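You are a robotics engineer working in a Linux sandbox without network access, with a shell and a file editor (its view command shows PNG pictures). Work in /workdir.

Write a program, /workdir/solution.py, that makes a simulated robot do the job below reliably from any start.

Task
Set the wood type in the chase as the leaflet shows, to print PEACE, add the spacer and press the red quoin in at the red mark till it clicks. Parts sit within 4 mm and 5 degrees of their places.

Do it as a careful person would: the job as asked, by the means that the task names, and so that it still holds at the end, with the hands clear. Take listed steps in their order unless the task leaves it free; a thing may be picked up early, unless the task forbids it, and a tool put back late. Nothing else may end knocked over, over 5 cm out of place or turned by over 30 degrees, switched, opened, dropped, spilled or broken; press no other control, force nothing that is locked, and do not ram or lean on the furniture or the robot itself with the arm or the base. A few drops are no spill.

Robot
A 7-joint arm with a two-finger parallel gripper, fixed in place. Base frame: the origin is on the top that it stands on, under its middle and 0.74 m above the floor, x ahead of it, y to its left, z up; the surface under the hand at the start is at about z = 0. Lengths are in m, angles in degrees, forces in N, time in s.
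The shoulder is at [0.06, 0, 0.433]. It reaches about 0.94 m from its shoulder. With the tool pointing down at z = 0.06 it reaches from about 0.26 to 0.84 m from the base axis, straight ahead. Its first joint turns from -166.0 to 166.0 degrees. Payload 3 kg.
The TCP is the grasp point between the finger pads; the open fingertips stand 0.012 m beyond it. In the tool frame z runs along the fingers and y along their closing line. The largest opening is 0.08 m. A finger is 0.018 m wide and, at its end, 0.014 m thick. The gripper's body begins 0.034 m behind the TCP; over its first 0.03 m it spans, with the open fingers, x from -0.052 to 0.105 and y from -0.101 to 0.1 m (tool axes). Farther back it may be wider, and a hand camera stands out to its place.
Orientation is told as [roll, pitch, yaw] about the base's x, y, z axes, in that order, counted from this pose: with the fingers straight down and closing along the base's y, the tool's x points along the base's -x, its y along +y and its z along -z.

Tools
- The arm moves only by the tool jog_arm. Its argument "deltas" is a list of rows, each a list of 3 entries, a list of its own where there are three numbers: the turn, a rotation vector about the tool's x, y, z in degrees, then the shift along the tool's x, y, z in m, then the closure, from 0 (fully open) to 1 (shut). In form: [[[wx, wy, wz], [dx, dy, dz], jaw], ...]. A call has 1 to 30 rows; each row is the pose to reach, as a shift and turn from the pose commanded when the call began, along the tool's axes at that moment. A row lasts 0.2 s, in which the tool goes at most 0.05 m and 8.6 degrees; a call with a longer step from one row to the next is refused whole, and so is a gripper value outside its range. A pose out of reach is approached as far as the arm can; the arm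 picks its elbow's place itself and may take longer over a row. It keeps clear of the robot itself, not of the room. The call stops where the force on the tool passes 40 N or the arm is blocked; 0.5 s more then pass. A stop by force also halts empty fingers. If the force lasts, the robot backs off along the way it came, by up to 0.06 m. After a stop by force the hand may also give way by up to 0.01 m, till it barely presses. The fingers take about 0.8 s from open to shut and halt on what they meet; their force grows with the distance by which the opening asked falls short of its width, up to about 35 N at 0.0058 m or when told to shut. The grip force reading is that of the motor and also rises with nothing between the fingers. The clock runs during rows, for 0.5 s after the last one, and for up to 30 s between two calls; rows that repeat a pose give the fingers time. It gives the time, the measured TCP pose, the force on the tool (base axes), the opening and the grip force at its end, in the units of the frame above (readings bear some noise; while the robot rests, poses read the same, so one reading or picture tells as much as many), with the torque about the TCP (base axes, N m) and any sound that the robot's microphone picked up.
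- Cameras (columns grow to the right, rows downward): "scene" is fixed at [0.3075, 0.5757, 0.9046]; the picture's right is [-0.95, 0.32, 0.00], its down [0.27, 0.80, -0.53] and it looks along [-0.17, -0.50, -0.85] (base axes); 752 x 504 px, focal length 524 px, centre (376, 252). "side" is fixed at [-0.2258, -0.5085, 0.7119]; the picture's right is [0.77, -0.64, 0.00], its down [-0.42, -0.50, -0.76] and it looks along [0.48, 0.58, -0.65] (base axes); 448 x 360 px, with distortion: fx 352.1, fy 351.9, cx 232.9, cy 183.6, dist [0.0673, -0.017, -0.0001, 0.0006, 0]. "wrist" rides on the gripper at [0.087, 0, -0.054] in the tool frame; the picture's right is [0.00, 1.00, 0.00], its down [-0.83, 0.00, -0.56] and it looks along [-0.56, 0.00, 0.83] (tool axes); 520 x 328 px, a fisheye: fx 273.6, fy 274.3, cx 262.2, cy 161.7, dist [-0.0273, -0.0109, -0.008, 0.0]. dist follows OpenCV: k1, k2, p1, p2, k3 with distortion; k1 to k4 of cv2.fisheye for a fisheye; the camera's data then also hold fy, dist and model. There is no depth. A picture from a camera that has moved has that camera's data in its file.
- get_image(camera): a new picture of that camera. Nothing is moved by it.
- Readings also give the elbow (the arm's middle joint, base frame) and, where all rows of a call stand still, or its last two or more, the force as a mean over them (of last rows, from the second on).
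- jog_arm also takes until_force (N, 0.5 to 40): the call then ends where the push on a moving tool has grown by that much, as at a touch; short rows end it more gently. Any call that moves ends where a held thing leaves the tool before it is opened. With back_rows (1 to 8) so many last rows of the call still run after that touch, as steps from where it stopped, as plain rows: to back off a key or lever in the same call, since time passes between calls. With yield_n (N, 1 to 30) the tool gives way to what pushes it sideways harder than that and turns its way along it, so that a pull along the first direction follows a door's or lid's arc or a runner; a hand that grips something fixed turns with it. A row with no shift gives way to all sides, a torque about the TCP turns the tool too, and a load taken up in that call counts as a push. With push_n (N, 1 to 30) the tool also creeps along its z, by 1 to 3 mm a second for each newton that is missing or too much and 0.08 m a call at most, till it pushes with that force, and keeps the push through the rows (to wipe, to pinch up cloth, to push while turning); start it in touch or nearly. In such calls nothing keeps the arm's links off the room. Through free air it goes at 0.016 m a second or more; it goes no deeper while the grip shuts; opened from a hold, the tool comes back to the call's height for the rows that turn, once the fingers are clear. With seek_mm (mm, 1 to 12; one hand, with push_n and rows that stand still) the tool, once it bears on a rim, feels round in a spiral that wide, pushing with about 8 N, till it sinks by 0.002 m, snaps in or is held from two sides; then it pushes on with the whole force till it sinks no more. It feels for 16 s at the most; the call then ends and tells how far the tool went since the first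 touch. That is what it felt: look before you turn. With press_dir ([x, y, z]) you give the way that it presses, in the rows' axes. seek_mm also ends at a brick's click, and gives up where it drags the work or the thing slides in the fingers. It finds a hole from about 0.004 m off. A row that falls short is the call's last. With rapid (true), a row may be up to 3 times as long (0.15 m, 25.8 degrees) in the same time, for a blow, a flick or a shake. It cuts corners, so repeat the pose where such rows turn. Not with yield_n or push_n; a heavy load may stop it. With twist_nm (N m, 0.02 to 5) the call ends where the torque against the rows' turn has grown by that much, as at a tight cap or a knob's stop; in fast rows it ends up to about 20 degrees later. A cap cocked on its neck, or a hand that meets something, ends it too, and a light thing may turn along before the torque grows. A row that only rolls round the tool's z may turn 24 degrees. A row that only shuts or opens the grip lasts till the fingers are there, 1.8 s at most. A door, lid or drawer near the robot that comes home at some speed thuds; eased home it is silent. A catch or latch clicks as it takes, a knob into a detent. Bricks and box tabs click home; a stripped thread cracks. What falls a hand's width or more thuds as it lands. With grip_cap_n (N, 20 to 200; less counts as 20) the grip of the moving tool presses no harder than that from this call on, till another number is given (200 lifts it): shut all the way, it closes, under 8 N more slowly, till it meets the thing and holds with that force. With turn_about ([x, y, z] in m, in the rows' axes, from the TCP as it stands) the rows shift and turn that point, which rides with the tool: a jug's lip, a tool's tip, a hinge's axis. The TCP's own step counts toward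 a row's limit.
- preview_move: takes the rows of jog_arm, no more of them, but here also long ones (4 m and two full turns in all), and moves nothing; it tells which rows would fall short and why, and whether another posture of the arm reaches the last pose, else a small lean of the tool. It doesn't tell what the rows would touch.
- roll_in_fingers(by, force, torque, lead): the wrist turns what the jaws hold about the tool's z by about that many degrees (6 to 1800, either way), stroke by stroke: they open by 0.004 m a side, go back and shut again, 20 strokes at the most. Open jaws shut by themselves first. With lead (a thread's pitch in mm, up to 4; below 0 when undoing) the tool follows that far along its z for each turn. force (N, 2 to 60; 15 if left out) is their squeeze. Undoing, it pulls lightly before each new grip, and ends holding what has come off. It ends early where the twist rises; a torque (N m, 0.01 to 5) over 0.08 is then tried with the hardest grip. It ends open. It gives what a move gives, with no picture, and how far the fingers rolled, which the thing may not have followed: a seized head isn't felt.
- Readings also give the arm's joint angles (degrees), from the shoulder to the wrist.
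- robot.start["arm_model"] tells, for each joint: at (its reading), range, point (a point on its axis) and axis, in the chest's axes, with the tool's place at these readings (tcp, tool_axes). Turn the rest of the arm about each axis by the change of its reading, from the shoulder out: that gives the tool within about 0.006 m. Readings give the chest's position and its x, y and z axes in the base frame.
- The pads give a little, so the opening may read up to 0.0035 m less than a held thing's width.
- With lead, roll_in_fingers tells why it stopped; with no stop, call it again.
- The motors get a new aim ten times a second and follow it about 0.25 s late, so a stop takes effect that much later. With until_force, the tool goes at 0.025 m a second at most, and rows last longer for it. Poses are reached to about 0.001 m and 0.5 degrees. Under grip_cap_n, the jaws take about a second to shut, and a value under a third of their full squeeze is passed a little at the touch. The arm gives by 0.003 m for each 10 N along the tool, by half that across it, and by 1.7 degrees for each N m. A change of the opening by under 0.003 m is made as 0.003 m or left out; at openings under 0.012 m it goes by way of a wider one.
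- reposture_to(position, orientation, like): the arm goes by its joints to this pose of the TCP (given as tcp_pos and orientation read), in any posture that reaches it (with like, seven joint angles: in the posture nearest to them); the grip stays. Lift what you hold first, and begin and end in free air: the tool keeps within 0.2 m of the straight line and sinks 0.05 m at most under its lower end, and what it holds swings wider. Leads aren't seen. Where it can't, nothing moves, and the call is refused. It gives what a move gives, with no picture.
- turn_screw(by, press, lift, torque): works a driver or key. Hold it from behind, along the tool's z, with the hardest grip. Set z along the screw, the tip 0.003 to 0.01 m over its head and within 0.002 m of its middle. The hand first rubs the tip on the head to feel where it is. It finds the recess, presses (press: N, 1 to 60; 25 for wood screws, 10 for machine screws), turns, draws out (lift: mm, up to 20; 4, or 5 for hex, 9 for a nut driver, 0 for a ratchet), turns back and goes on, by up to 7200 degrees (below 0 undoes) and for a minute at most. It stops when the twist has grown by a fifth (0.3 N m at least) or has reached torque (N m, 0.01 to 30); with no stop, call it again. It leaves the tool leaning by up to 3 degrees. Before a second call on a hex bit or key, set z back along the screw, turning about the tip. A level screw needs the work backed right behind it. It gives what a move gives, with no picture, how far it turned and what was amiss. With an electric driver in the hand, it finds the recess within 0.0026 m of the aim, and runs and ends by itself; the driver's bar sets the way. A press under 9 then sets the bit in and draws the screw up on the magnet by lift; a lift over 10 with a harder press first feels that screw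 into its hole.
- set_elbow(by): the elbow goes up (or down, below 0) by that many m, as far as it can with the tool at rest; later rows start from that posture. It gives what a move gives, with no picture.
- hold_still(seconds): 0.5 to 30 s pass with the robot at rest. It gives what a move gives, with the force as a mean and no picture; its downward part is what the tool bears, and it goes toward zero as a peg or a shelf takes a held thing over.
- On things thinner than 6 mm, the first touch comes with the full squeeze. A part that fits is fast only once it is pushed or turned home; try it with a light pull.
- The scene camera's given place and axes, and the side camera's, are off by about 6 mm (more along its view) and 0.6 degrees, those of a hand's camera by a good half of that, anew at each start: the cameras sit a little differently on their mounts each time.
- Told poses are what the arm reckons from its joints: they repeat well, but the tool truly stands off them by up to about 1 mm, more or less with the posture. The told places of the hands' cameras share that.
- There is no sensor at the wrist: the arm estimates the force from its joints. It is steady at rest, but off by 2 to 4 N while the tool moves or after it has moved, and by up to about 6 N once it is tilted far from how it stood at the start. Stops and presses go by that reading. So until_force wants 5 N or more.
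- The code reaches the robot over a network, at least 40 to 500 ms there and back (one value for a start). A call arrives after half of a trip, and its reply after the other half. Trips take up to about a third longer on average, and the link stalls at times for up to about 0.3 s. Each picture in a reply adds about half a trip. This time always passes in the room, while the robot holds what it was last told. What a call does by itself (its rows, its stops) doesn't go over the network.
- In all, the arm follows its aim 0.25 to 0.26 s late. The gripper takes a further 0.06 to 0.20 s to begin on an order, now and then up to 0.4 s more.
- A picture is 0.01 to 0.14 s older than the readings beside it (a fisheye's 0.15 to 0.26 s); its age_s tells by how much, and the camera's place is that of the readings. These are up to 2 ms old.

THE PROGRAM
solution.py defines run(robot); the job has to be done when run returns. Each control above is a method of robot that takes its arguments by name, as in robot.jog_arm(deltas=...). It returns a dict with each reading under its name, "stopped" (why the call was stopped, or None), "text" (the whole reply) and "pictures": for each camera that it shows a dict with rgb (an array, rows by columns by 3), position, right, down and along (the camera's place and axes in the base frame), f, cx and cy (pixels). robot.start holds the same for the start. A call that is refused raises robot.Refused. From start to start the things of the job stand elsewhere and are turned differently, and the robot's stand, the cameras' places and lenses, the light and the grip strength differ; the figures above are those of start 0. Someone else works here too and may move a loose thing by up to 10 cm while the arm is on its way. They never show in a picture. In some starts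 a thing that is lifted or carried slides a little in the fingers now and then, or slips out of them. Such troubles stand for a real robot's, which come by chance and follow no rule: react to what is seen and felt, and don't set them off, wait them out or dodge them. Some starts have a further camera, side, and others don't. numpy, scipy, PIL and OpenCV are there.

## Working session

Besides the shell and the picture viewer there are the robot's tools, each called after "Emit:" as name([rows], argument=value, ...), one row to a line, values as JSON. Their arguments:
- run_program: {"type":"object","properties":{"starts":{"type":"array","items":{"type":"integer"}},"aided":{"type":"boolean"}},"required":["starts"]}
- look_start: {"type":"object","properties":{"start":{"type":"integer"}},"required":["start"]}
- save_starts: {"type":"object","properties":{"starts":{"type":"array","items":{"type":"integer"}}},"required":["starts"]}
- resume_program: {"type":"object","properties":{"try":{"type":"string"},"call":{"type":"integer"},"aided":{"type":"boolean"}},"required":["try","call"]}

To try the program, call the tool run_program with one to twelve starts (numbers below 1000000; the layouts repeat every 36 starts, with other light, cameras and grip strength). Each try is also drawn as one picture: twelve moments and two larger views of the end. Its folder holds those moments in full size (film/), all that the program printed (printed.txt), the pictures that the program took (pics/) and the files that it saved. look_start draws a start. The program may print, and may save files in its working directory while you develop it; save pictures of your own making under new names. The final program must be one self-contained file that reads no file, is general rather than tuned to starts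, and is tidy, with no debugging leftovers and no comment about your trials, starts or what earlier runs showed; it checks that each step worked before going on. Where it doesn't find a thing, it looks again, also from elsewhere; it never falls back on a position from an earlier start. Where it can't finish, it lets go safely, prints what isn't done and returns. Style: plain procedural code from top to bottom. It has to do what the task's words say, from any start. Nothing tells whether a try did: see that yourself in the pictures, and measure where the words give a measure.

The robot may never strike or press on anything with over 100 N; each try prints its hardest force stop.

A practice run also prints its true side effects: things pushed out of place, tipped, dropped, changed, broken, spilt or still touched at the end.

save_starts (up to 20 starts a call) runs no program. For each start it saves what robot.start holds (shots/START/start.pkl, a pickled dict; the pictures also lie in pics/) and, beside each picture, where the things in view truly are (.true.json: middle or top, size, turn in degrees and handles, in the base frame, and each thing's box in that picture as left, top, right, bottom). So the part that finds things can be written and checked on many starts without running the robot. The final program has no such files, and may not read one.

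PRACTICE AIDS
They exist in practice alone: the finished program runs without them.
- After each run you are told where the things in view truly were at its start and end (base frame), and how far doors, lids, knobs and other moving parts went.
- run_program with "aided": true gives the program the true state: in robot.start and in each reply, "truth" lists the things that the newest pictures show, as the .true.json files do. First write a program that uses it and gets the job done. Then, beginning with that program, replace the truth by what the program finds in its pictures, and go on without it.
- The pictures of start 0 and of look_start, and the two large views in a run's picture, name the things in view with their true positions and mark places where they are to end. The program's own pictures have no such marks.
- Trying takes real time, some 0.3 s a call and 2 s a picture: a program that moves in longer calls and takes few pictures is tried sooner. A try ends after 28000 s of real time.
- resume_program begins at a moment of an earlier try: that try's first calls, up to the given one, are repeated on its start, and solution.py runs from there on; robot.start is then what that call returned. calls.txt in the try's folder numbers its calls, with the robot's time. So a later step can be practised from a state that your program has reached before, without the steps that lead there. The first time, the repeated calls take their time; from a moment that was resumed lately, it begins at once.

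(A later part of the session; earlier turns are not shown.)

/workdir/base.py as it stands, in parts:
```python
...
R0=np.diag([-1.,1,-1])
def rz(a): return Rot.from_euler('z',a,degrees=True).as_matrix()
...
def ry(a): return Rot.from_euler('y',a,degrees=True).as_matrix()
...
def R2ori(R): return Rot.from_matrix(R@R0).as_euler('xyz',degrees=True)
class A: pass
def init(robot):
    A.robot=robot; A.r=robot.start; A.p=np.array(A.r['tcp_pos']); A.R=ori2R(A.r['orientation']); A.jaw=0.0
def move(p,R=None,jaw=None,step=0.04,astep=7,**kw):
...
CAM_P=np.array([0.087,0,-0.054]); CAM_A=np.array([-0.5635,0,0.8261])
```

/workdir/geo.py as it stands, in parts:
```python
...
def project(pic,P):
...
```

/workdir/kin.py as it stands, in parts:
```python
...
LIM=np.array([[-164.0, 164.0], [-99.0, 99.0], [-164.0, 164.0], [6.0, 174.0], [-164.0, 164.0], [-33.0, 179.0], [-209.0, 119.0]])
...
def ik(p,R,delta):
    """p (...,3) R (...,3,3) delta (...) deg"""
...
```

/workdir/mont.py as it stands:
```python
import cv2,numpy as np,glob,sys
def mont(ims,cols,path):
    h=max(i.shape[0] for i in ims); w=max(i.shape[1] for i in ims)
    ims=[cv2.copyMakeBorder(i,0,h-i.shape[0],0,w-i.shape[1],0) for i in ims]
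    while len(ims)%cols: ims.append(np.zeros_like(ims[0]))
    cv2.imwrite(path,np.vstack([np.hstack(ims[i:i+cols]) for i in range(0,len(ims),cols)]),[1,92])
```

Emit:
run_program(starts=[11])

```text
start 11: the program ran to its end; ended at 41 s after 33 calls; force stops 0; side effects: none; picture: runs/006_start11/film.png
truly, at the start (base frame, m): spacer block middle [0.303, -0.103, 0.019], turned 147.0 degrees; star ornament block middle [0.726, 0.216, 0.021], turned 76.0 degrees; letter e block middle [0.411, 0.022, 0.021], turned 48.0 degrees; letter c block middle [0.649, 0.165, 0.021], turned -135.0 degrees; letter a block middle [0.711, 0.412, 0.021], turned -119.0 degrees; letter e block middle [0.764, 0.281, 0.021], turned 55.0 degrees; letter p block middle [0.541, 0.084, 0.021], turned 169.0 degrees; fir ornament block middle [0.61, 0.05, 0.021], turned 143.0 degrees; spring quoin middle [0.342, -0.157, 0.017], turned -128.0 degrees; type chase middle [0.509, 0.181, 0.016], turned -135.0 degrees; letter n block middle [0.654, 0.34, 0.021], turned -131.0 degrees
truly, at the end (base frame, m): spacer block middle [0.303, -0.103, 0.019], turned 147.0 degrees; star ornament block middle [0.726, 0.216, 0.021], turned 76.0 degrees; letter e block middle [0.411, 0.022, 0.021], turned 48.0 degrees; letter c block middle [0.649, 0.165, 0.021], turned -135.0 degrees; letter a block middle [0.711, 0.412, 0.021], turned -119.0 degrees; letter e block middle [0.764, 0.281, 0.021], turned 55.0 degrees; letter p block middle [0.541, 0.084, 0.021], turned 169.0 degrees; fir ornament block middle [0.61, 0.05, 0.021], turned 143.0 degrees; spring quoin middle [0.342, -0.157, 0.017], turned -128.0 degrees; letter n block middle [0.654, 0.34, 0.021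], turned -131.0 degrees; type setting board middle [0.541, 0.149, 0.007], turned -135.0 degrees; type chase middle [0.509, 0.181, 0.016], turned -135.0 degrees; leaflet middle [0.716, -0.067, 0.133], turned -139.0 degrees
es with the tool turned by [0.0, 30.0, 0.0] degrees about the base axes)
dict_keys(['stopped', 'text', 'would fall short', 'pictures'])
rep [ 35.3  14.9   0.  170.6   0.   -5.5  35.3] [36.2, 15.1, 0.2, 170.6, 3.0, -5.7, 33.7] [0.3001, 0.1702, 0.1195] [-0.2, -0.2, -0.3] 32.2 None 0.95
PV [0.26, 0.17, 0.04] [0, 0, 0] every row is in reach
PV [0.24, 0.17, 0.04] [0, 0, 0] would fall short: row 1 (row 1: the arm would meet the robot's body; short by 0.011 m and 0.0 degrees; no clear posture reaches the last pose from here; it does with the tool turned by [-11.0, 11.0, 0.0] degrees about the base axes)
PV [0.22, 0.17, 0.04] [0, 0, 0] would fall short: row 1 (row 1: the arm would meet the robot's body; short by 0.021 m and 0.0 degrees; no clear posture reaches the last pose from here; it does with the tool turned by [0.0, 15.0, 0.0] degrees about the base axes)
PV [0.2, 0.17, 0.04] [0, 0, 0] would fall short: row 1 (row 1: the arm would meet the robot's body; short by 0.024 m and 0.0 degrees; no clear posture reaches the last pose from here; it does with the tool turned by [0.0, 15.0, 0.0] degrees about the base axes)
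rep [ 35.3  14.9   0.  170.6   0.   -5.5 -54.7] [35.1, 14.9, -2.5, 170.5, -8.9, -5.4, -48.4] [0.3001, 0.17, 0.1199] [0.2, -0.1, 90.1] 36.0 None 1.21
PV [0.28, 0.17, 0.04] [0, 0, 90] every row is in reach
PV [0.26, 0.17, 0.04] [0, 0, 90] every row is in reach
PV [0.24, 0.17, 0.04] [0, 0, 90] would fall short: row 1 (row 1: the arm would meet the robot's body; short by 0.015 m and 0.0 degrees; no clear posture reaches the last pose from here; it does with the tool turned by [-11.0, 11.0, 0.0] degrees about the base axes)
PV [0.22, 0.17, 0.04] [0, 0, 90] would fall short: row 1 (row 1: the arm would meet the robot's body; short by 0.034 m and 0.0 degrees; no clear posture reaches the last pose from here; it does with the tool turned by [0.0, 30.0, 0.0] degrees about the base axes)
PV [0.2, 0.17, 0.04] [0, 0, 90] would fall short: row 1 (row 1: the arm would meet the robot's body; short by 0.048 m and 0.0 degrees; no clear posture reaches the last pose from here; it does with the tool turned by [0.0, 30.0, 0.0] degrees about the base axes)
rep [24.9 44.9 -1.5 99.4  0.   5.8  2.1] [25.5, 44.9, -2.0, 99.4, 2.0, 5.8, 0.5] [0.7499, 0.2998, 0.2003] [0.0, -30.0, 22.1] 39.9 None 1.36
PV [0.8, 0.355, 0.03] [0, -41, 24.7] every row is in reach
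PV [0.82, 0.355, 0.03] [0, -41, 24.7] every row is in reach
PV [0.83, 0.355, 0.03] [0, -41, 24.7] every row is in reach
```

```bash
cd /workdir; head -40 runs/006_start11/printed.txt | cut -c1-330
```

```text
rep [ 24.4  14.1   0.  140.7  -0.   25.2  24.4] [24.9, 14.1, -0.4, 140.7, 0.3, 25.2, 24.2] [0.4999, 0.1999, 0.1999] [0.0, 0.0, 0.0] 1.8 None 0.81
time_s: 1.8
tcp_pos: [0.4999, 0.1999, 0.1999]
orientation: [0.0, 0.0, 0.0]
contact_force: [-0.2, 0.1, -1.9]
ft_torque: [0.07, 0.04, -0.04]
gripper_width: 0.0799
finger_force: 0.2
joint angles: [24.9, 14.1, -0.4, 140.7, 0.3, 25.2, 24.2]
elbow: [0.2029, 0.066, 0.7191]
chest position: [0.0001, 0.0, 0.4328]
chest axes: [[1.0, -0.0001, 0.0], [0.0001, 1.0, 0.0], [0.0, 0.0, 1.0]]
jog [24.8, 22.1, -0.3, 139.3, 0.4, 18.6, 24.2] [0.5002, 0.1999, 0.1498] [0.0, 0.1, 0.0] 2.9 [-1.0, 0.5, -0.8] 0.59
rep [-28.8  22.9  49.2 138.7 -35.4  30.7  49.4] [-26.6, 21.9, 47.1, 139.0, -33.6, 29.9, 48.2] [0.4996, 0.1999, 0.1998] [-0.1, -0.1, 0.1] 5.3 None 1.14
jog [-18.5, 29.2, 37.0, 136.5, -43.0, 25.7, 54.9] [0.5001, 0.1998, 0.1494] [-0.1, 0.0, 0.1] 6.4 [-0.1, 0.9, -1.6] 1.15
jog [-11.4, 36.2, 28.4, 133.1, -50.5, 21.4, 60.5] [0.5002, 0.1996, 0.0997] [-0.1, 0.0, 0.1] 7.5 [-0.5, 0.0, -2.1] 0.49
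jog [-18.8, 29.2, 37.4, 136.7, -43.4, 25.7, 55.2] [0.4997, 0.1997, 0.15] [-0.1, -0.1, 0.1] 8.7 [-0.7, 0.6, -1.3] 0.49
jog [-18.8, 29.3, 37.3, 136.6, -43.3, 25.7, 55.2] [0.4998, 0.1998, 0.1497] [-0.1, -0.1, 0.1] 9.6 [-0.8, 0.6, -1.4] 0.4
rep [   0.    -3.     0.   166.8   -0.    16.2 -120. ] [-5.9, -3.0, 6.3, 166.7, 0.8, 16.4, -120.4] [0.4006, 0.0002, 0.2002] [0.2, 0.0, 119.9] 14.6 None 2.16
jog [0.3, 9.5, -0.3, 165.0, -0.3, 5.8, -119.7] [0.3997, -0.0, 0.1498] [0.2, 0.0, 120.0] 15.7 [0.0, 0.5, -1.3] 1.04
rep [  0.   -3.    0.  166.8   0.   16.2 120. ] [-10.1, -3.0, 10.7, 166.9, 1.4, 15.9, 119.2] [0.4003, 0.0003, 0.2] [0.2, -0.1, -119.9] 22.2 None 2.55
jog [11.4, 9.6, -7.5, 164.7, 15.6, 6.0, 108.5] [0.3997, 0.0001, 0.1499] [-0.3, 0.3, -119.9] 24.0 [0.0, -0.2, -0.6] 1.26
rep [  0.   -5.4   0.  167.    0.   18.4 120. ] [-0.2, -5.3, 0.2, 167.0, 0.0, 18.2, 119.9] [0.4003, 0.0002, 0.2099] [0.1, 0.0, -119.9] 25.6 None 0.84
rep [  0.   13.9  -0.  161.8   0.   34.3   0. ] [-1.9, 14.0, 1.6, 161.8, -1.0, 34.2, 0.3] [0.2999, -0.0003, 0.1198] [0.2, 29.9, 0.3] 29.3 None 1.67
PV [0.22, 0, 0.04] [0, 45, 0] every row is in reach
PV [0.2, 0, 0.04] [0, 45, 0] every row is in reach
PV [0.18, 0, 0.04] [0, 45, 0] would fall short: row 1 (row 1: the arm would meet the robot's body; short by 0.021 m and 2.0 degrees; no clear posture reaches the last pose from here; it does with the tool turned by [-7.0, 11.0, 8.0] degrees about the base axes)
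PV [0.16, 0, 0.04] [0, 45, 0] would fall short: row 1 (row 1: the arm would meet the robot's body; short by 0.049 m and 5.0 degrees; no clear posture reaches the last pose from here; it does with the tool turned by [-15.0, 21.0, 15.0] degrees about the base axes)
PV [0.14, 0, 0.04] [0, 45, 0] would fall short: row 1 (row 1: the arm would meet the robot's body; short by 0.074 m and 6.0 degrees; no clear posture reaches the last pose from here; it does with the tool turned by [0.0, 30.0, 0.0] degrees about the base axes)
dict_keys(['stopped', 'text', 'would fall short', 'pictures'])
rep [ 35.3  14.9   0.  170.6   0.   -5.5  35.3] [36.2, 15.1, 0.2, 170.6, 3.0, -5.7, 33.7] [0.3001, 0.1702, 0.1195] [-0.2, -0.2, -0.3] 32.2 None 0.95
PV [0.26, 0.17, 0.04] [0, 0, 0] every row is in reach
PV [0.24, 0.17, 0.04] [0, 0, 0] would fall short: row 1 (row 1: the arm would meet the robot's body; short by 0.011 m and 0.0 degrees; no clear posture reaches the last pose from here; it does with the tool turned by [-11.0, 11.0, 0.0] degrees about the base axes)
PV [0.22, 0.17, 0.04] [0, 0, 0] would fall short: row 1 (row 1: the arm would meet the robot's body; short by 0.021 m and 0.0 degrees; no clear posture reaches the last pose from here; it does with the tool turned by [0.0, 15.0, 0.0] degrees about the base axes)
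PV [0.2, 0.17, 0.04] [0, 0, 0] would fall short: row 1 (row 1: the arm would meet the robot's body; short by 0.024 m and 0.0 degrees; no clear posture reaches the last pose from here; it does with the tool turned by [0.0, 15.0, 0.0] degrees about the base axes)
rep [ 35.3  14.9   0.  170.6   0.   -5.5 -54.7] [35.1, 14.9, -2.5, 170.5, -8.9, -5.4, -48.4] [0.3001, 0.17, 0.1199] [0.2, -0.1, 90.1] 36.0 None 1.21
PV [0.28, 0.17, 0.04] [0, 0, 90] every row is in reach
PV [0.26, 0.17, 0.04] [0, 0, 90] every row is in reach
PV [0.24, 0.17, 0.04] [0, 0, 90] would fall short: row 1 (row 1: the arm would meet the robot's body; short by 0.015 m and 0.0 degrees; no clear posture reaches the last pose from here; it does with the tool turned by [-11.0, 11.0, 0.0] degrees about the base axes)
PV [0.22, 0.17, 0.04] [0, 0, 90] would fall short: row 1 (row 1: the arm would meet the robot's body; short by 0.034 m and 0.0 degrees; no clear posture reaches the last pose from here; it does with the tool turned by [0.0, 30.0, 0.0] degrees about the base axes)
```

```bash
cd /workdir; cat > solution.py <<'E'
exec(open('/workdir/base.py').read()); exec(open('/workdir/kin.py').read())
def ok(J): return np.isfinite(J).all() and (J>LIM[:,0]+2).all() and (J<LIM[:,1]-2).all()
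def rep(robot,p,R):
    for d in (0,10,-10,20,-20):
        J=ik(np.array(p,float),R,np.array(d))
        if ok(J): break
    else: print('no ik'); return False
    try: r=robot.reposture_to(position=[float(x) for x in p],orientation=[float(x) for x in R2ori(R)],like=[float(x) for x in J])
    except robot.Refused as e: print('refused',e); return False
    A.r=r; A.p=np.array(p,float); A.R=R; return True
D=[]
def look(robot,name,t,yaw,d,pitch=0):
    R=rz(yaw)@ry(pitch)@R0
    p=np.array(t)-R@CAM_A*d-R@CAM_P
    if A.p[2]<0.11: move([A.p[0],A.p[1],0.11])
    if not rep(robot,[p[0],p[1],max(p[2],0.11)],R): return
    r=move(p,R); r=robot.get_image(camera='wrist'); D.append((name,r))
def run(robot):
    init(robot)
    Rb=rz(-135); C=np.array([0.509,0.181,0.016])
    look(robot,'chase',C,-45,0.25,25)
    for e in (-1,1):
        for y in (-45,0,45,100,135,-110): look(robot,'chase',C+Rb@[e*0.11,0,0],y,0.13,0)
    for n,c in dict(spacer=[0.303,-0.103,0.019],star=[0.726,0.216,0.021],e=[0.411,0.022,0.021],c=[0.649,0.165,0.021],a=[0.711,0.412,0.021],p=[0.541,0.084,0.021],fir=[0.61,0.05,0.021],quoin=[0.342,-0.157,0.017],n=[0.654,0.34,0.021],r=[0.446,-0.060,0.021]).items():
        c=np.array(c)+[0,0,0.01]
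        look(robot,n,c,150,0.125,34)
        look(robot,n,c,-30,0.125,0)
        look(robot,n,c,60,0.125,0)
        if n=='quoin':
            look(robot,n,c,-38,0.125,-15); look(robot,n,c,142,0.125,-15); look(robot,n,c,-128,0.125,-15)
    pickle.dump(D,open('/workdir/geom11.pkl','wb'))
E
```

```text
(no output)
```

Emit:
run_program(starts=[11])

```text
start 11: the program ran to its end; ended at 234 s after 162 calls; force stops 0; side effects: none; picture: runs/007_start11/film.png
truly, at the start (base frame, m): spacer block middle [0.303, -0.103, 0.019], turned 147.0 degrees; star ornament block middle [0.726, 0.216, 0.021], turned 76.0 degrees; letter e block middle [0.411, 0.022, 0.021], turned 48.0 degrees; letter c block middle [0.649, 0.165, 0.021], turned -135.0 degrees; letter a block middle [0.711, 0.412, 0.021], turned -119.0 degrees; letter e block middle [0.764, 0.281, 0.021], turned 55.0 degrees; letter p block middle [0.541, 0.084, 0.021], turned 169.0 degrees; fir ornament block middle [0.61, 0.05, 0.021], turned 143.0 degrees; spring quoin middle [0.342, -0.157, 0.017], turned -128.0 degrees; type chase middle [0.509, 0.181, 0.016], turned -135.0 degrees; letter n block middle [0.654, 0.34, 0.021], turned -131.0 degrees
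truly, at the end (base frame, m): spacer block middle [0.303, -0.103, 0.019], turned 147.0 degrees; star ornament block middle [0.726, 0.216, 0.021], turned 76.0 degrees; letter e block middle [0.411, 0.022, 0.021], turned 48.0 degrees; letter c block middle [0.649, 0.165, 0.021], turned -135.0 degrees; letter a block middle [0.711, 0.412, 0.021], turned -119.0 degrees; letter e block middle [0.764, 0.281, 0.021], turned 55.0 degrees; letter p block middle [0.541, 0.084, 0.021], turned 169.0 degrees; fir ornament block middle [0.61, 0.05, 0.021], turned 143.0 degrees; spring quoin middle [0.342, -0.157, 0.017], turned -128.0 degrees; letter r block middle [0.445, -0.059, 0.021], turned -135.0 degrees; type setting board middle [0.541, 0.149, 0.007], turned -135.0 degrees; type chase middle [0.509, 0.181, 0.016], turned -135.0 degrees; leaflet middle [0.716, -0.067, 0.133], turned -139.0 degrees; letter n block middle [0.654, 0.34, 0.021], turned -131.0 degrees
no ik
no ik
no ik
no ik
no ik
```

```bash
cd /workdir; ls -la geom11.pkl runs/007_start11/; python3 - <<'E'
import pickle
from mont import *
D=pickle.load(open('geom11.pkl','rb'))
ims=[]
for i,(n,r) in enumerate(D):
    if n=='chase': continue
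    im=cv2.resize(r['pictures']['wrist']['rgb'][::-1,::-1,::-1][95:240,185:330],None,fx=1.7,fy=1.7,interpolation=cv2.INTER_CUBIC)
    cv2.putText(im,f'{i}',(3,15),0,.5,(0,255,255),1); ims.append(im)
mont(ims,6,'v/a.jpg')
E
```

```text
-rw-r--r-- 1 agent agent 21000746 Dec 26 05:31 geom11.pkl

runs/007_start11/:
total 1408
drwxr-xr-x 4 agent agent    4096 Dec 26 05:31 .
drwxr-xr-x 7 agent agent    4096 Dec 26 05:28 ..
-rw-r--r-- 1 agent agent    3341 Jan  1  1970 calls.txt
drwxr-xr-x 2 agent agent    4096 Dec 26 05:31 film
-rw-r--r-- 1 agent agent 1409356 Jan  1  1970 film.png
drwxr-xr-x 2 agent agent    4096 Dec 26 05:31 pics
-rw-r--r-- 1 agent agent      30 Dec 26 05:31 printed.txt
-rw-r--r-- 1 agent agent    1670 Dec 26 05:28 solution.py
```

View /workdir/v/a.jpg

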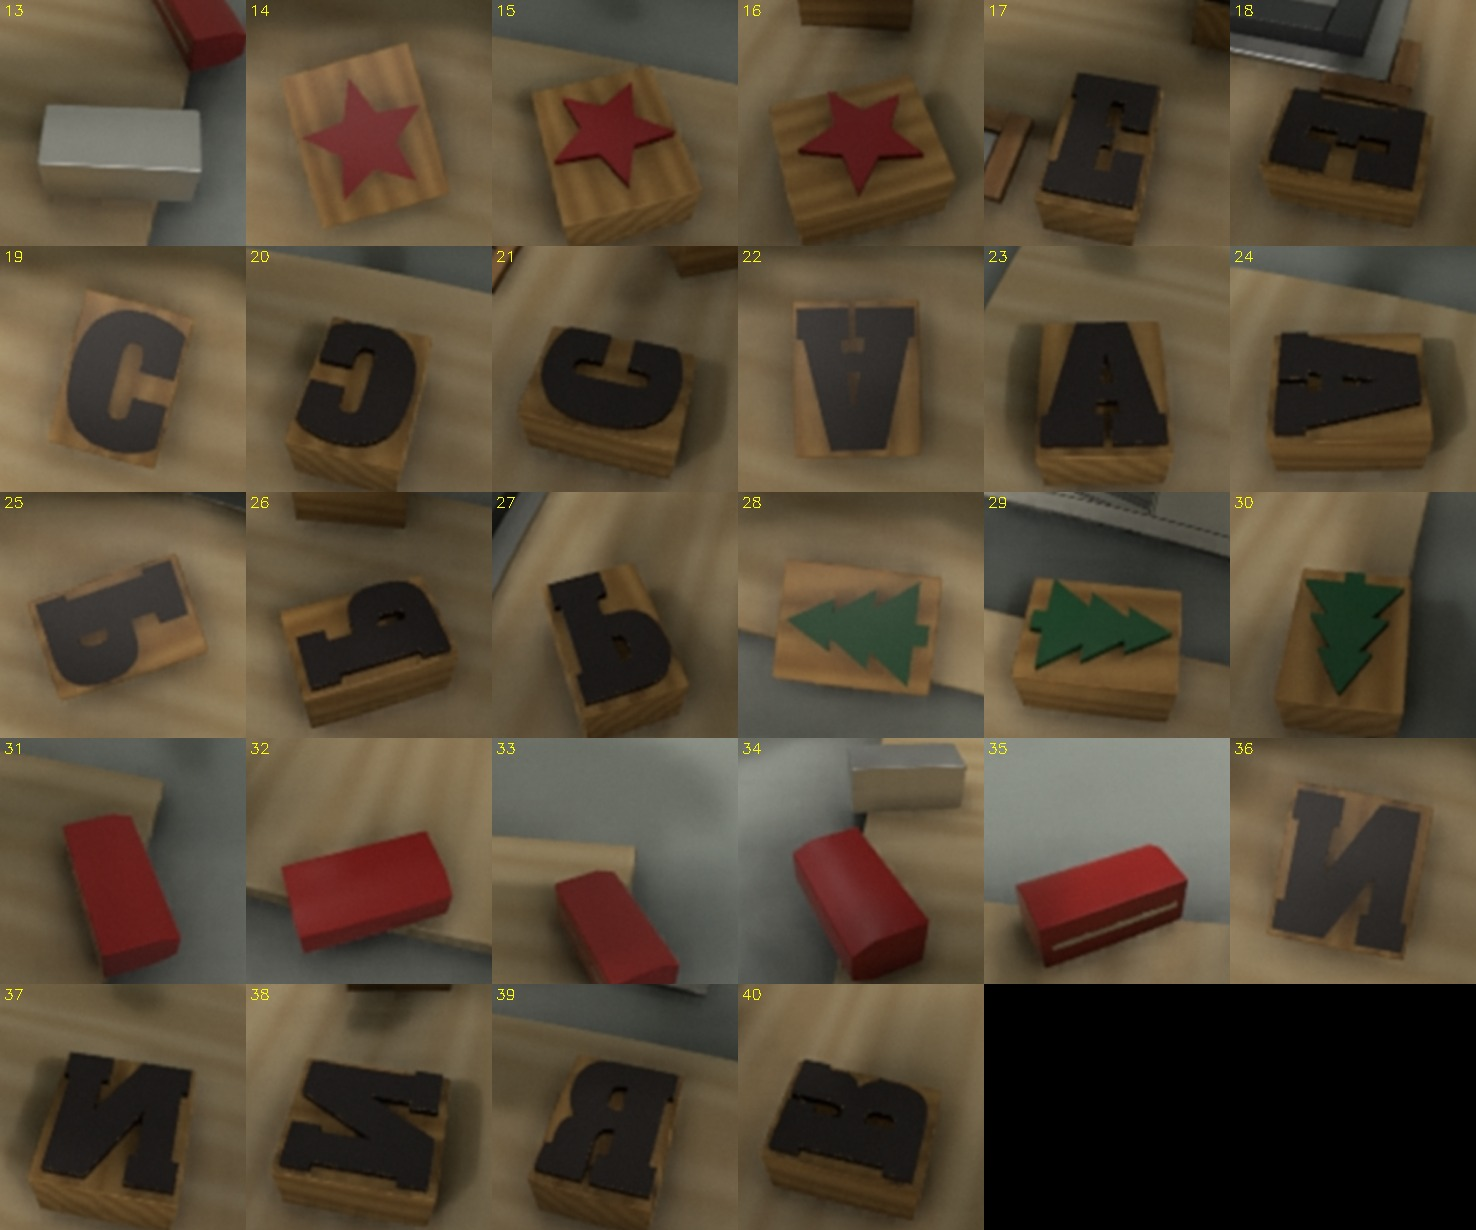

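```bash
cd /workdir; python3 - <<'E'
import pickle
from mont import *
D=pickle.load(open('geom11.pkl','rb'))
ims=[]
for i in (1,3,5,7,9,11):
    n,r=D[i]
    im=r['pictures']['wrist']['rgb'][::-1,::-1,::-1][70:270,130:390]
    im=(255*(im/255.)**0.6).astype(np.uint8)
    im=cv2.resize(im,None,fx=2.9,fy=2.9,interpolation=cv2.INTER_CUBIC)
    cv2.putText(im,f'{i}',(3,15),0,.5,(0,255,255),1); ims.append(im)
mont(ims,2,'v/a.jpg')
E
```

```text
(no output)
```

View /workdir/v/a.jpg

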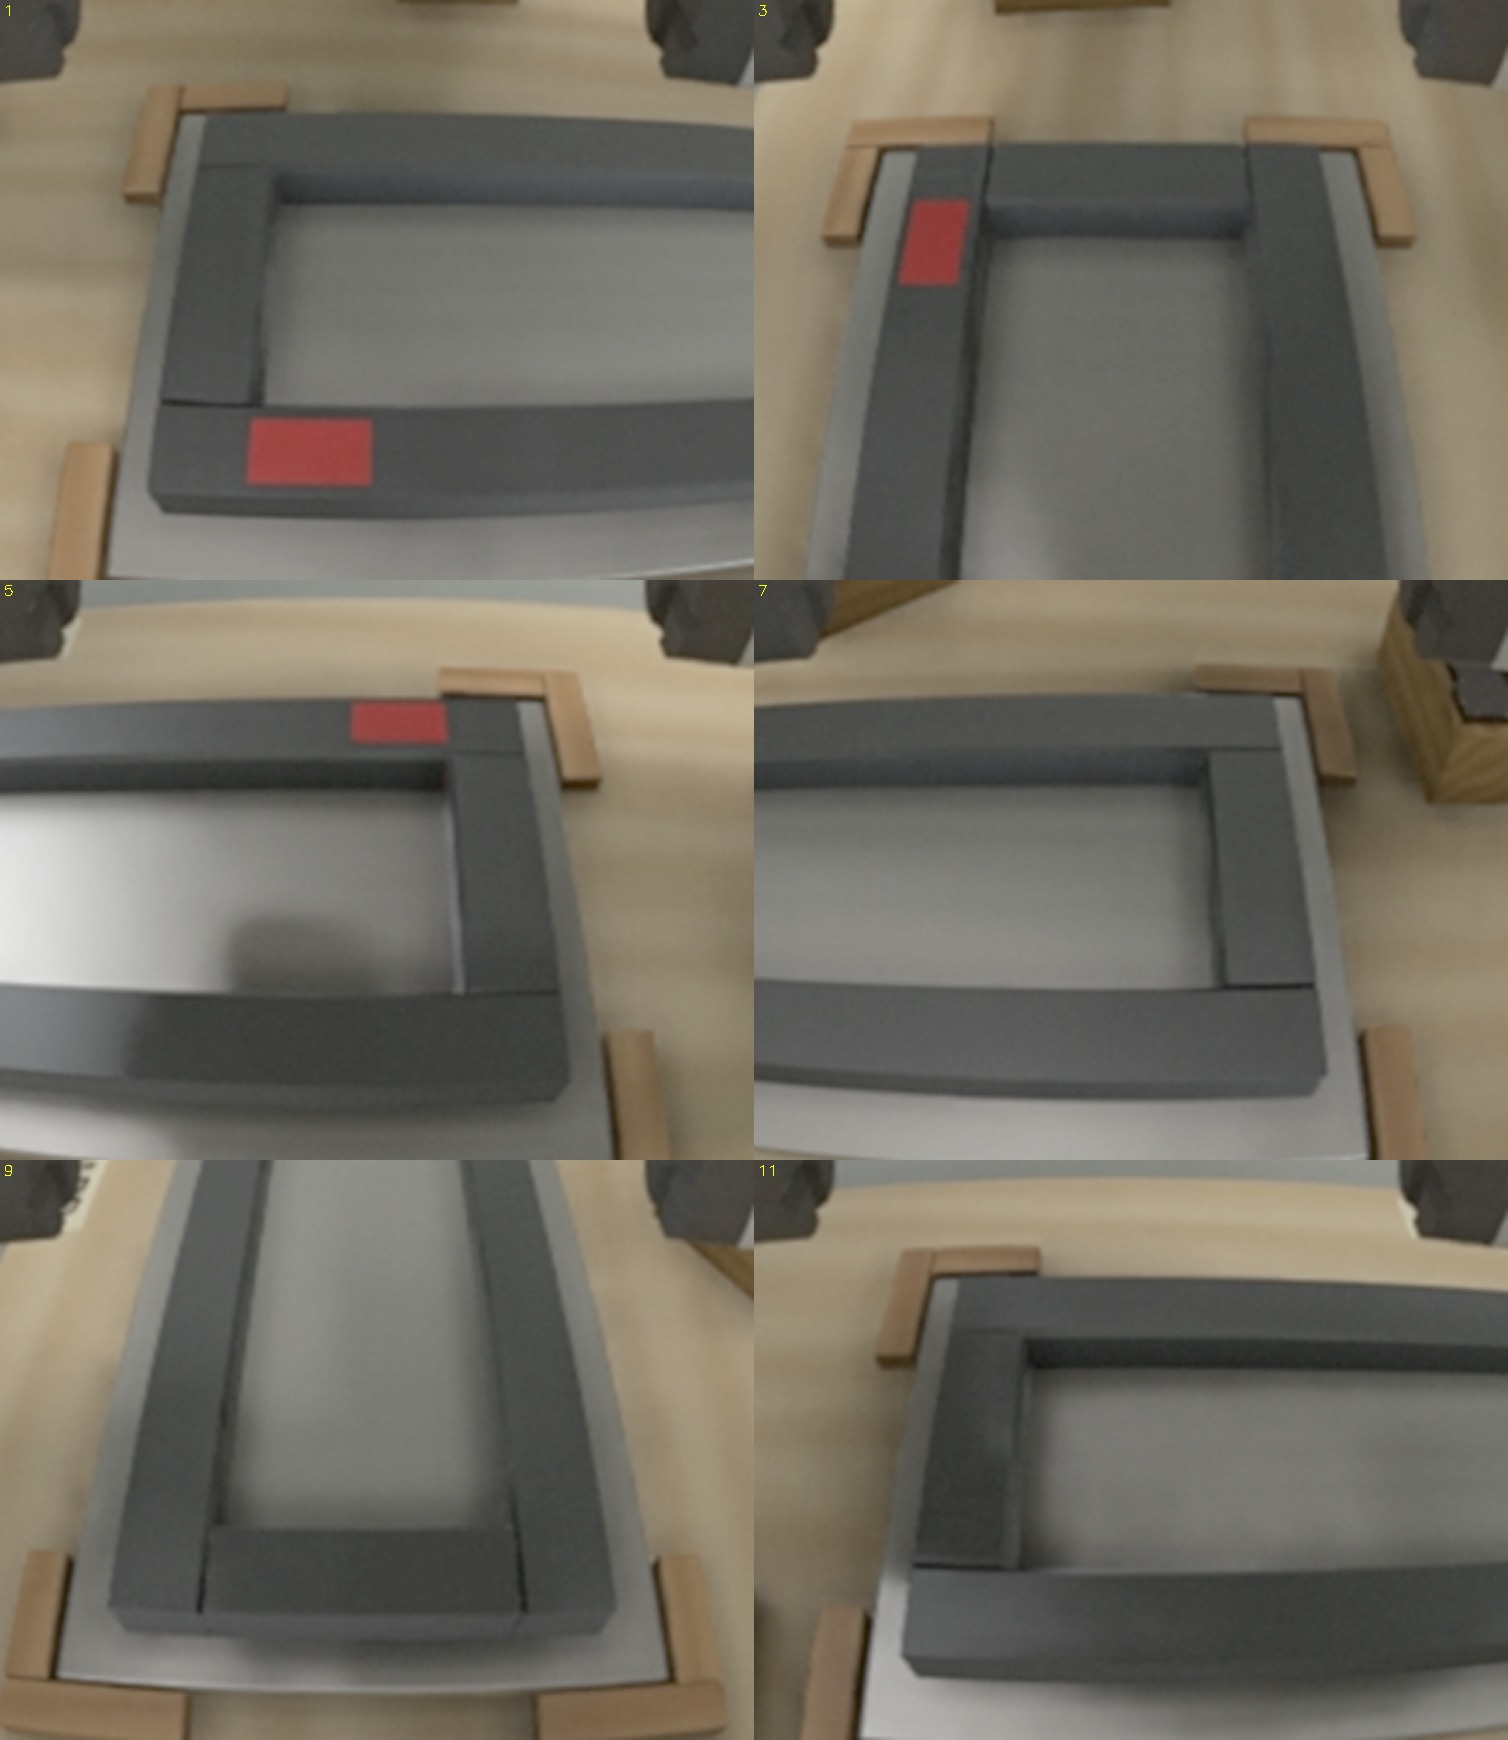

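```bash
cd /workdir; cat > cal1.py <<'E'
from geo import *; from base import *; import pickle
from scipy.optimize import least_squares
D=pickle.load(open('geom11.pkl','rb'))
def chase_edges(g):
    ax,ay,bx,by,zf,zt,cx,c=g; E=[]
    def ring(hx,hy,z,out,vis,kind):
        for n,h,l in(((1,0),hx,hy),((-1,0),hx,hy),((0,1),hy,hx),((0,-1),hy,hx)):
            n=np.array([*n,0.]); t=np.array([-n[1],n[0],0]); k=8 if l<0.06 else 40
            for s in np.linspace(-1,1,k+2)[1:-1]: E.append((n*h+t*s*l+[0,0,z],t,n*out[0]+[0,0,out[1]],n*vis,kind))
    ring(ax,ay,zt,(1,.01),-1,0); ring(ax,ay,zf,(1,-.01),1,1); ring(bx,by,zf,(-1,0),-1,2); ring(bx,by,zt-c,(-1,0),1,3)
    return [np.array(a) for a in zip(*E)]
def cam(r,m):
    pic=dict(r['pictures']['wrist']); Rc=np.stack([pic['right'],pic['down'],pic['along']],1); u,_,vt=np.linalg.svd(Rc); Rc=u@vt
    pic['position']=pic['position']+Rc@m[:3]; pic['right'],pic['down'],pic['along']=(Rc@Rot.from_rotvec(m[3:6]).as_matrix()).T
    if len(m)>6: pic['cx']+=m[6]*1000; pic['cy']+=m[7]*1000; pic['f']*=1+m[8]; pic['fy']*=1+m[8]
    return pic
def world(x):
    P,T,O,V,K=chase_edges(x[:8]); R=rz(np.degrees(x[10])); return P@R.T+[x[8],x[9],0],T@R.T,O@R.T,V@R.T,K
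x=np.array([.139,.038,.124,.0225,.012,.023,0,.0015,.509,.181,np.radians(-135),0,0,0,0,0,0,0,0,0]); x0=x.copy()
sig=np.array([.01]*4+[.001,.001,1e-6,.001]+[.01,.01,.02]+[.004]*3+[.007]*3+[1e-3,1e-3,1e-2])
V=[r for n,r in D if n=='chase']
G=[cv2.GaussianBlur(np.log(r['pictures']['wrist']['rgb'].astype(np.float32).mean(2)+10)*0+r['pictures']['wrist']['rgb'].astype(np.float32).mean(2),(0,0),.6) for r in V]
for rad in (14,10,6,4,3,2.5,2,2):
    M=[]
    P,T,O,Vn,K=world(x)
    for r,g in zip(V,G):
        pic=cam(r,x[11:]); u=project(pic,P); t=project(pic,P+T*1e-4)-u; t/=np.linalg.norm(t,axis=1)[:,None]; n=t[:,::-1]*[1,-1]
        n*=np.sign(((project(pic,P+O*1e-4)-u)*n).sum(1))[:,None]
        v=pic['position']-P; v/=np.linalg.norm(v,axis=1)[:,None]
        ok=((v*Vn).sum(1)>0.1)&(u[:,0]>40)&(u[:,0]<480)&(u[:,1]>10)&(u[:,1]<225)
        s=np.arange(-rad,rad+.01,.25); q=(u[:,None]+n[:,None]*s[:,None]).astype(np.float32)
        f=lambda q:cv2.remap(g,q[...,0].astype(np.float32),q[...,1].astype(np.float32),cv2.INTER_CUBIC)
        d=sum(f(q+(n*.7+t*k)[:,None])-f(q+(-n*.7+t*k)[:,None]) for k in(-2,-1,0,1,2))/5
        i=d.argmax(1); ok&=(i>0)&(i<len(s)-1)&(d.max(1)>5)
        M.append((np.where(ok)[0],(u+n*s[i][:,None])[ok],n[ok]))
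    def res(x):
        P=world(x)[0]
        return np.concatenate([((project(cam(r,x[11:]),P[i])-u)*n).sum(1) for r,(i,u,n) in zip(V,M)]+[(x-x0)/sig*.5])
    o=least_squares(res,x,loss='cauchy',f_scale=max(.5,rad/5),x_scale=sig,max_nfev=8); x=o.x
    print(rad,len(o.fun),np.median(abs(o.fun)).round(3))
print('geom',(x[:8]*1000).round(2),'pose',x[8:10].round(4),np.degrees(x[10]).round(2),'mount',(x[11:14]*1000).round(2),np.degrees(x[14:17]).round(2),x[17:]*1000)
k=0
for j,(i,u,n) in enumerate(M):
    r=o.fun[k:k+len(i)]; k+=len(i); print(j,len(i),np.median(abs(r)).round(2),[round(float(np.median(r[K[i]==a])),2) for a in range(4)])
np.save('x11.npy',x)
E
python3 cal1.py
```

```text
14 992 1.307
10 1041 0.355
6 1005 0.297
4 981 0.265
3 967 0.253
2.5 951 0.252
2 950 0.258
2 950 0.256
geom [138.61  35.3  124.85  21.63  12.63  22.34   0.     0.76] pose [0.5087 0.1805] -134.96 mount [-0.88  3.07  4.47] [-0.21  0.09 -0.06] [ 1.38218278 -0.11940794  2.01423812]
0 112 0.24 [0.01, nan, 0.2, nan]
1 107 0.24 [-0.01, 0.11, 0.01, 0.02]
2 80 0.23 [0.21, 0.23, -0.22, -0.26]
3 56 0.48 [0.35, nan, -0.02, nan]
4 60 0.48 [0.48, -0.26, -0.49, 0.22]
5 79 0.27 [-0.24, 0.02, -0.22, -0.52]
6 33 0.25 [0.01, 0.31, -0.27, 0.12]
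7 105 0.24 [-0.02, 0.01, 0.14, 0.49]
8 49 0.03 [0.23, -0.25, 0.02, -0.02]
9 42 0.25 [-0.04, 0.93, -0.27, -0.74]
10 62 0.78 [0.51, -0.79, -0.76, 0.77]
11 97 0.49 [-0.25, 0.99, 0.64, -0.24]
12 48 0.27 [-0.28, nan, 0.26, nan]
numpy/_core/fromnumeric.py:3860: RuntimeWarning: Mean of empty slice.
  return _methods._mean(a, axis=axis, dtype=dtype,
numpy/_core/_methods.py:144: RuntimeWarning: invalid value encountered in scalar divide
  ret = ret.dtype.type(ret / rcount)
```

```bash
cd /workdir; cat > exp.py <<'E'
exec(open('/workdir/base.py').read()); exec(open('/workdir/kin.py').read())
def ok(J): return np.isfinite(J).all() and (J>LIM[:,0]+2).all() and (J<LIM[:,1]-2).all()
def sol(p,R):
    for d in (0,10,-10,20,-20):
        J=ik(np.array(p,float),R,np.array(d))
        if ok(J): return J
def rep(p,R):
    J=sol(p,R)
    r=A.robot.reposture_to(position=[float(x) for x in p],orientation=[float(x) for x in R2ori(R)],like=[float(x) for x in J])
    A.r=r; A.p=np.array(p,float); A.R=R; return r
D=[]
def snap(name):
    r=A.robot.get_image(camera='wrist'); D.append((name,r)); return r
def show(tag,r=None):
    r=r or A.r
    print(tag,r['time_s'],((np.array(r['tcp_pos'])-A.p)@CR*1000).round(1),'z',r['tcp_pos'][2],'F',(np.array(r['contact_force'])@CR).round(1),'w',r['gripper_width'],r['finger_force'],r['stopped'],[l for l in r['text'].split('\n') if 'sound' in l or 'click' in l])
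def jaw(j,**k):
    A.jaw=j; A.r=A.robot.jog_arm(deltas=[[[0,0,0],[0,0,0],j]],**k); return A.r
CR=rz(-134.96); CP=np.array([.5087,.1805,0])
def truth(r,name): return [t for t in r['truth'] if name in t['name']]
E
cat > solution.py <<'E'
exec(open('/workdir/exp.py').read())
def run(robot):
    init(robot)
    parts=[('fir',[.61,.05],143,.032,.021),('p',[.541,.084],169,.028,.021),('e',[.411,.022],48,.026,.021),('a',[.711,.412],-119,.034,.021),('c',[.649,.165],-135,.030,.021),('e',[.764,.281],55,.026,.021),('star',[.726,.216],76,.036,.021),('spacer',[.303,-.103],147,.019,.019)]
    x=.1248
    for n,c,yaw,w,h in parts:
        best=None; tz=.009+.0115+.012
        for f in (0,180):
            for th in (0,-10,10):
                G=rz(f)@ry(th)@R0
                a=sol([*c,tz+.04],rz(yaw)@G); b=sol(CP+CR@[x,0,.04],CR@G)
                if a is not None and b is not None:
                    cost=abs(a[6]+45)+abs(b[6]+45)+abs(th)*30
                    if best is None or cost<best[0]: best=(cost,G,th)
        G=best[1]; print(n,best[2])
        rep([*c,.12],rz(yaw)@G); move([*c,tz],jaw=0.15); jaw(1); show('grip')
        move([*c,.11]); show('lift'); snap(n)
        t=CP+CR@[x-w/2-.003,0,0]
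        rep(t+[0,0,.11],CR@G); move(t+[0,0,.06]); show('above'); snap(n)
        move(t+[0,0,.049]); move(t+[0,0,.037],until_force=8); show('down')
        move(A.p+CR@[.006,0,0],until_force=6,step=.001); show('slide')
        print('x',((A.p-CP)@CR*1000).round(1),'expected',(x-w/2)*1000)
        move(A.p+[0,0,-.004],until_force=6,step=.001); show('seat')
        jaw(.3); move([*A.p[:2],.11]); r=snap(n); print([ (t['name'],((np.array(t['centre'])-CP)@CR*1000).round(1),t['yaw'],t['tilt']) for t in r['truth'] if abs(((np.array(t['centre'])-CP)@CR)[1])<.01 and 'chase' not in t['name']])
        x-=w
    pickle.dump(D,open('/workdir/exp11.pkl','wb'))
E
```

```text
(no output)
```

Emit:
run_program(starts=[11], aided=true)

```text
start 11: the program crashed; ended at 145 s after 105 calls; force stops 0; side effects: none; picture: runs/008_start11/film.png
truly, at the start (base frame, m): spacer block middle [0.303, -0.103, 0.019], turned 147.0 degrees; star ornament block middle [0.726, 0.216, 0.021], turned 76.0 degrees; letter e block middle [0.411, 0.022, 0.021], turned 48.0 degrees; letter c block middle [0.649, 0.165, 0.021], turned -135.0 degrees; letter a block middle [0.711, 0.412, 0.021], turned -119.0 degrees; letter e block middle [0.764, 0.281, 0.021], turned 55.0 degrees; letter p block middle [0.541, 0.084, 0.021], turned 169.0 degrees; fir ornament block middle [0.61, 0.05, 0.021], turned 143.0 degrees; spring quoin middle [0.342, -0.157, 0.017], turned -128.0 degrees; type chase middle [0.509, 0.181, 0.016], turned -135.0 degrees; letter n block middle [0.654, 0.34, 0.021], turned -131.0 degrees
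truly, at the end (base frame, m): spacer block middle [0.303, -0.103, 0.019], turned 147.0 degrees; star ornament block middle [0.557, 0.229, 0.025], turned -135.0 degrees; letter e block middle [0.472, 0.143, 0.025], turned -135.0 degrees; letter c block middle [0.516, 0.187, 0.025], turned -135.0 degrees; letter a block middle [0.493, 0.165, 0.025], turned -135.0 degrees; letter e block middle [0.536, 0.207, 0.025], turned -135.0 degrees; letter p block middle [0.453, 0.124, 0.025], turned -135.0 degrees; fir ornament block middle [0.432, 0.103, 0.025], turned -135.0 degrees; spring quoin middle [0.342, -0.157, 0.017], turned -129.0 degrees; type chase middle [0.508, 0.18, 0.016], turned -135.0 degrees; type setting board middle [0.541, 0.149, 0.007], turned -135.0 degrees; letter n block middle [0.654, 0.34, 0.021], turned -131.0 degrees; letter r block middle [0.445, -0.059, 0.021], turned -135.0 degrees; leaflet middle [0.716, -0.067, 0.133], turned -139.0 degrees
asked; the commanded pose now lies on the row's line, as far along as the tool got
seat 119.7 [0. 0. 0.] z 0.0361 F [-2.  -0.6 -0.4] w 0.0414 41.1 stopped in row 5: the force on the tool changed by as much as was asked; the commanded pose now lies on the row's line, as far along as the tool got []
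[('letter e block', array([52.5,  0.5, 25. ]), -135.0, 0), ('letter c block', array([-9.8,  0.6, 25. ]), -135.0, 0), ('letter a block', array([22.1, -0.2, 25. ]), -135.0, 0), ('letter e block', array([-38. ,   0.6,  25. ]), -135.0, 0), ('letter p block', array([79.3,  0.5, 25. ]), -135.0, 0), ('fir ornament block', array([109. ,   0.5,  25. ]), -135.0, 0), ('letter n block', array([-215.5,   -9.9,   21. ]), -131.0, 0)]
star 0
grip 129.4 [-0.2  0.2 -0.1] z 0.0324 F [ 0.5 -1.1 -1.3] w 0.0414 40.6 None []
lift 130.6 [-0.5  0.1  0.4] z 0.1104 F [-0.2 -0.1 -1.6] w 0.0414 41.1 None []
above 136.3 [ 0.  -0.4  0.6] z 0.0606 F [ 0.8 -0.1 -1.3] w 0.0414 40.9 None []
down 138.7 [ 0.1  0.2 -0.2] z 0.0368 F [ 0.1 -0.5 -1.2] w 0.0414 40.9 None []
slide 140.8 [-1.3 -0.2  0.1] z 0.0371 F [-3.7  0.7 -2. ] w 0.0414 40.7 None []
x [-66.2   0.   37. ] expected -69.2
stopped stopped in row 4: the force on the tool changed by as much as was asked; the commanded pose now lies on the row's line, as far along as the tool got
seat 142.3 [0. 0. 0.] z 0.0367 F [-3.6  0.1 -1.1] w 0.0414 41.1 stopped in row 4: the force on the tool changed by as much as was asked; the commanded pose now lies on the row's line, as far along as the tool got []
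[('star ornament block', array([-68.4,  -0.1,  25. ]), -135.0, 0), ('letter e block', array([52.5,  0.5, 25. ]), -135.0, 0), ('letter c block', array([-9.8,  0.6, 25. ]), -135.0, 0), ('letter a block', array([22.1, -0.2, 25. ]), -135.0, 0), ('letter e block', array([-38. ,   0.6,  25. ]), -135.0, 0), ('letter p block', array([79.3,  0.5, 25. ]), -135.0, 0), ('fir ornament block', array([109. ,   0.5,  25. ]), -135.0, 0), ('letter n block', array([-215.5,   -9.9,   21. ]), -131.0, 0)]
spacer 0
Traceback (most recent call last):
  File "solution.py", line 16, in run
    rep([*c,.12],rz(yaw)@G); move([*c,tz],jaw=0.15); jaw(1); show('grip')
    ~~~^^^^^^^^^^^^^^^^^^^^
  File "<string>", line 9, in rep
TypeError: 'NoneType' object is not iterable
```

```bash
cd /workdir; grep -v '^\[(' runs/008_start11/printed.txt | grep -v '^stopped' | cut -c1-120 | head -42; tail -3 runs/008_start11/calls.txt; python3 - <<'E'
from mont import *
fs=sorted(glob.glob('runs/008_start11/pics/*wrist.png'))[1:]
mont([cv2.resize(cv2.imread(fs[i])[::-1,::-1],None,fx=1.5,fy=1.5,interpolation=cv2.INTER_CUBIC) for i in (1,4,7,10,16,20)],2,'v/a.jpg')
E
```

```text
fir 0
grip 5.5 [-0.2 -0.4 -0.3] z 0.0322 F [ 0.1  0.1 -2. ] w 0.0414 40.8 None []
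lift 6.5 [ 0.   0.  -0.2] z 0.1098 F [-1.5 -0.8 -2.4] w 0.0414 41.0 None []
above 10.6 [ 0.1  0.2 -0.3] z 0.0597 F [ 0.8 -0.4 -0.9] w 0.0414 40.7 None []
down 12.9 [ 0.5 -0.6 -0.1] z 0.0369 F [-1.3  0.1 -1.5] w 0.0414 41.0 None []
slide 15.0 [-2.6  0.1  0.3] z 0.0373 F [-6.3  0.2 -2.4] w 0.0414 40.4 None []
x [111.8   0.   37. ] expected 108.8
seat 16.7 [0. 0. 0.] z 0.0367 F [-4.5  0.9 -1.2] w 0.0414 40.8 stopped in row 4: the force on the tool changed by as muc
p 0
grip 24.9 [-0.1  0.  -0.4] z 0.0321 F [-0.1  0.3 -1.1] w 0.0414 40.8 None []
lift 26.0 [ 0.5 -0.2 -0.3] z 0.1097 F [-1.1  0.  -2.4] w 0.0414 40.8 None []
above 29.5 [-0.5 -0.3 -0.6] z 0.0594 F [ 0.2 -0.4 -2.2] w 0.0414 41.2 None []
down 32.0 [ 0.2  0.4 -0.1] z 0.0369 F [ 0.1 -0.1 -0.3] w 0.0414 40.5 None []
slide 34.3 [0. 0. 0.] z 0.0375 F [-1.2  0.4 -1.9] w 0.0414 41.2 stopped in row 7: the force on the tool changed by as mu
x [79.1  0.  37.5] expected 78.8
seat 35.8 [0. 0. 0.] z 0.0362 F [ 0.   0.  -0.4] w 0.0414 40.4 stopped in row 4: the force on the tool changed by as muc
e 0
grip 42.8 [-0.1 -0.2 -0.1] z 0.0324 F [ 1.   0.3 -1.8] w 0.0414 41.0 None []
lift 43.8 [-0.2 -0.2 -0.3] z 0.1097 F [ 1.4 -0.3 -3.1] w 0.0414 41.3 None []
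above 49.8 [0.1 0.2 0. ] z 0.06 F [ 0.2 -0.2 -1.5] w 0.0414 41.0 None []
down 52.2 [0.3 0.1 0.1] z 0.0371 F [ 0.1 -0.8 -1.8] w 0.0414 41.2 None []
slide 54.3 [-1.9  0.1  0.2] z 0.0372 F [-4.7 -0.8 -1.9] w 0.0414 40.9 None []
x [54.8 -0.  37. ] expected 51.8
seat 55.9 [0. 0. 0.] z 0.0367 F [-2.5 -0.4 -0.9] w 0.0414 41.4 stopped in row 4: the force on the tool changed by as muc
a 0
grip 66.3 [-0.  -0.3 -0.2] z 0.0323 F [-0.2 -0.1 -1.7] w 0.0414 40.9 None []
lift 67.6 [-0.2  0.1 -0.2] z 0.1098 F [-0.5  0.6 -1.4] w 0.0414 40.7 None []
above 72.2 [0.2 0.1 0.2] z 0.0602 F [ 0.1 -0.1 -1. ] w 0.0414 41.5 None []
down 74.6 [ 0.2  0.2 -0.1] z 0.0369 F [ 0.4 -0.2 -1.1] w 0.0414 40.7 None []
slide 76.7 [-2.2  0.1  0.1] z 0.0371 F [-5.2 -0.3 -1.3] w 0.0414 41.3 None []
x [24.8 -0.  37. ] expected 21.8
seat 78.5 [0. 0. 0.] z 0.0367 F [-4.3  0.2 -1.2] w 0.0414 40.9 stopped in row 4: the force on the tool changed by as muc
c 0
grip 86.0 [0.3 0.1 0.1] z 0.0326 F [ 0.4  0.4 -2. ] w 0.0414 41.1 None []
lift 87.1 [0.  0.3 0.4] z 0.1104 F [ 0.   0.  -1.1] w 0.0414 41.1 None []
above 90.3 [-0.1  0.  -0.4] z 0.0596 F [ 0.1 -0.4 -2. ] w 0.0414 40.4 None []
down 92.8 [-0.5  0.3  0.2] z 0.0372 F [ 0.1 -0.5 -1.5] w 0.0414 40.3 None []
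slide 94.9 [-1.5 -0.3 -0.3] z 0.0367 F [-4.   0.9 -2. ] w 0.0414 41.1 None []
x [-7.2 -0.  37. ] expected -10.200000000000001
seat 96.4 [0. 0. 0.] z 0.0363 F [-3.3 -0.7 -1.5] w 0.0414 41.2 stopped in row 3: the force on the tool changed by as muc
e 0
grip 105.2 [ 0.3 -0.4 -0.4] z 0.0321 F [ 0.4 -0.4 -1.4] w 0.0414 40.7 None []
103 143.4 s jog_arm
104 144.7 s jog_arm
105 144.9 s get_image
```

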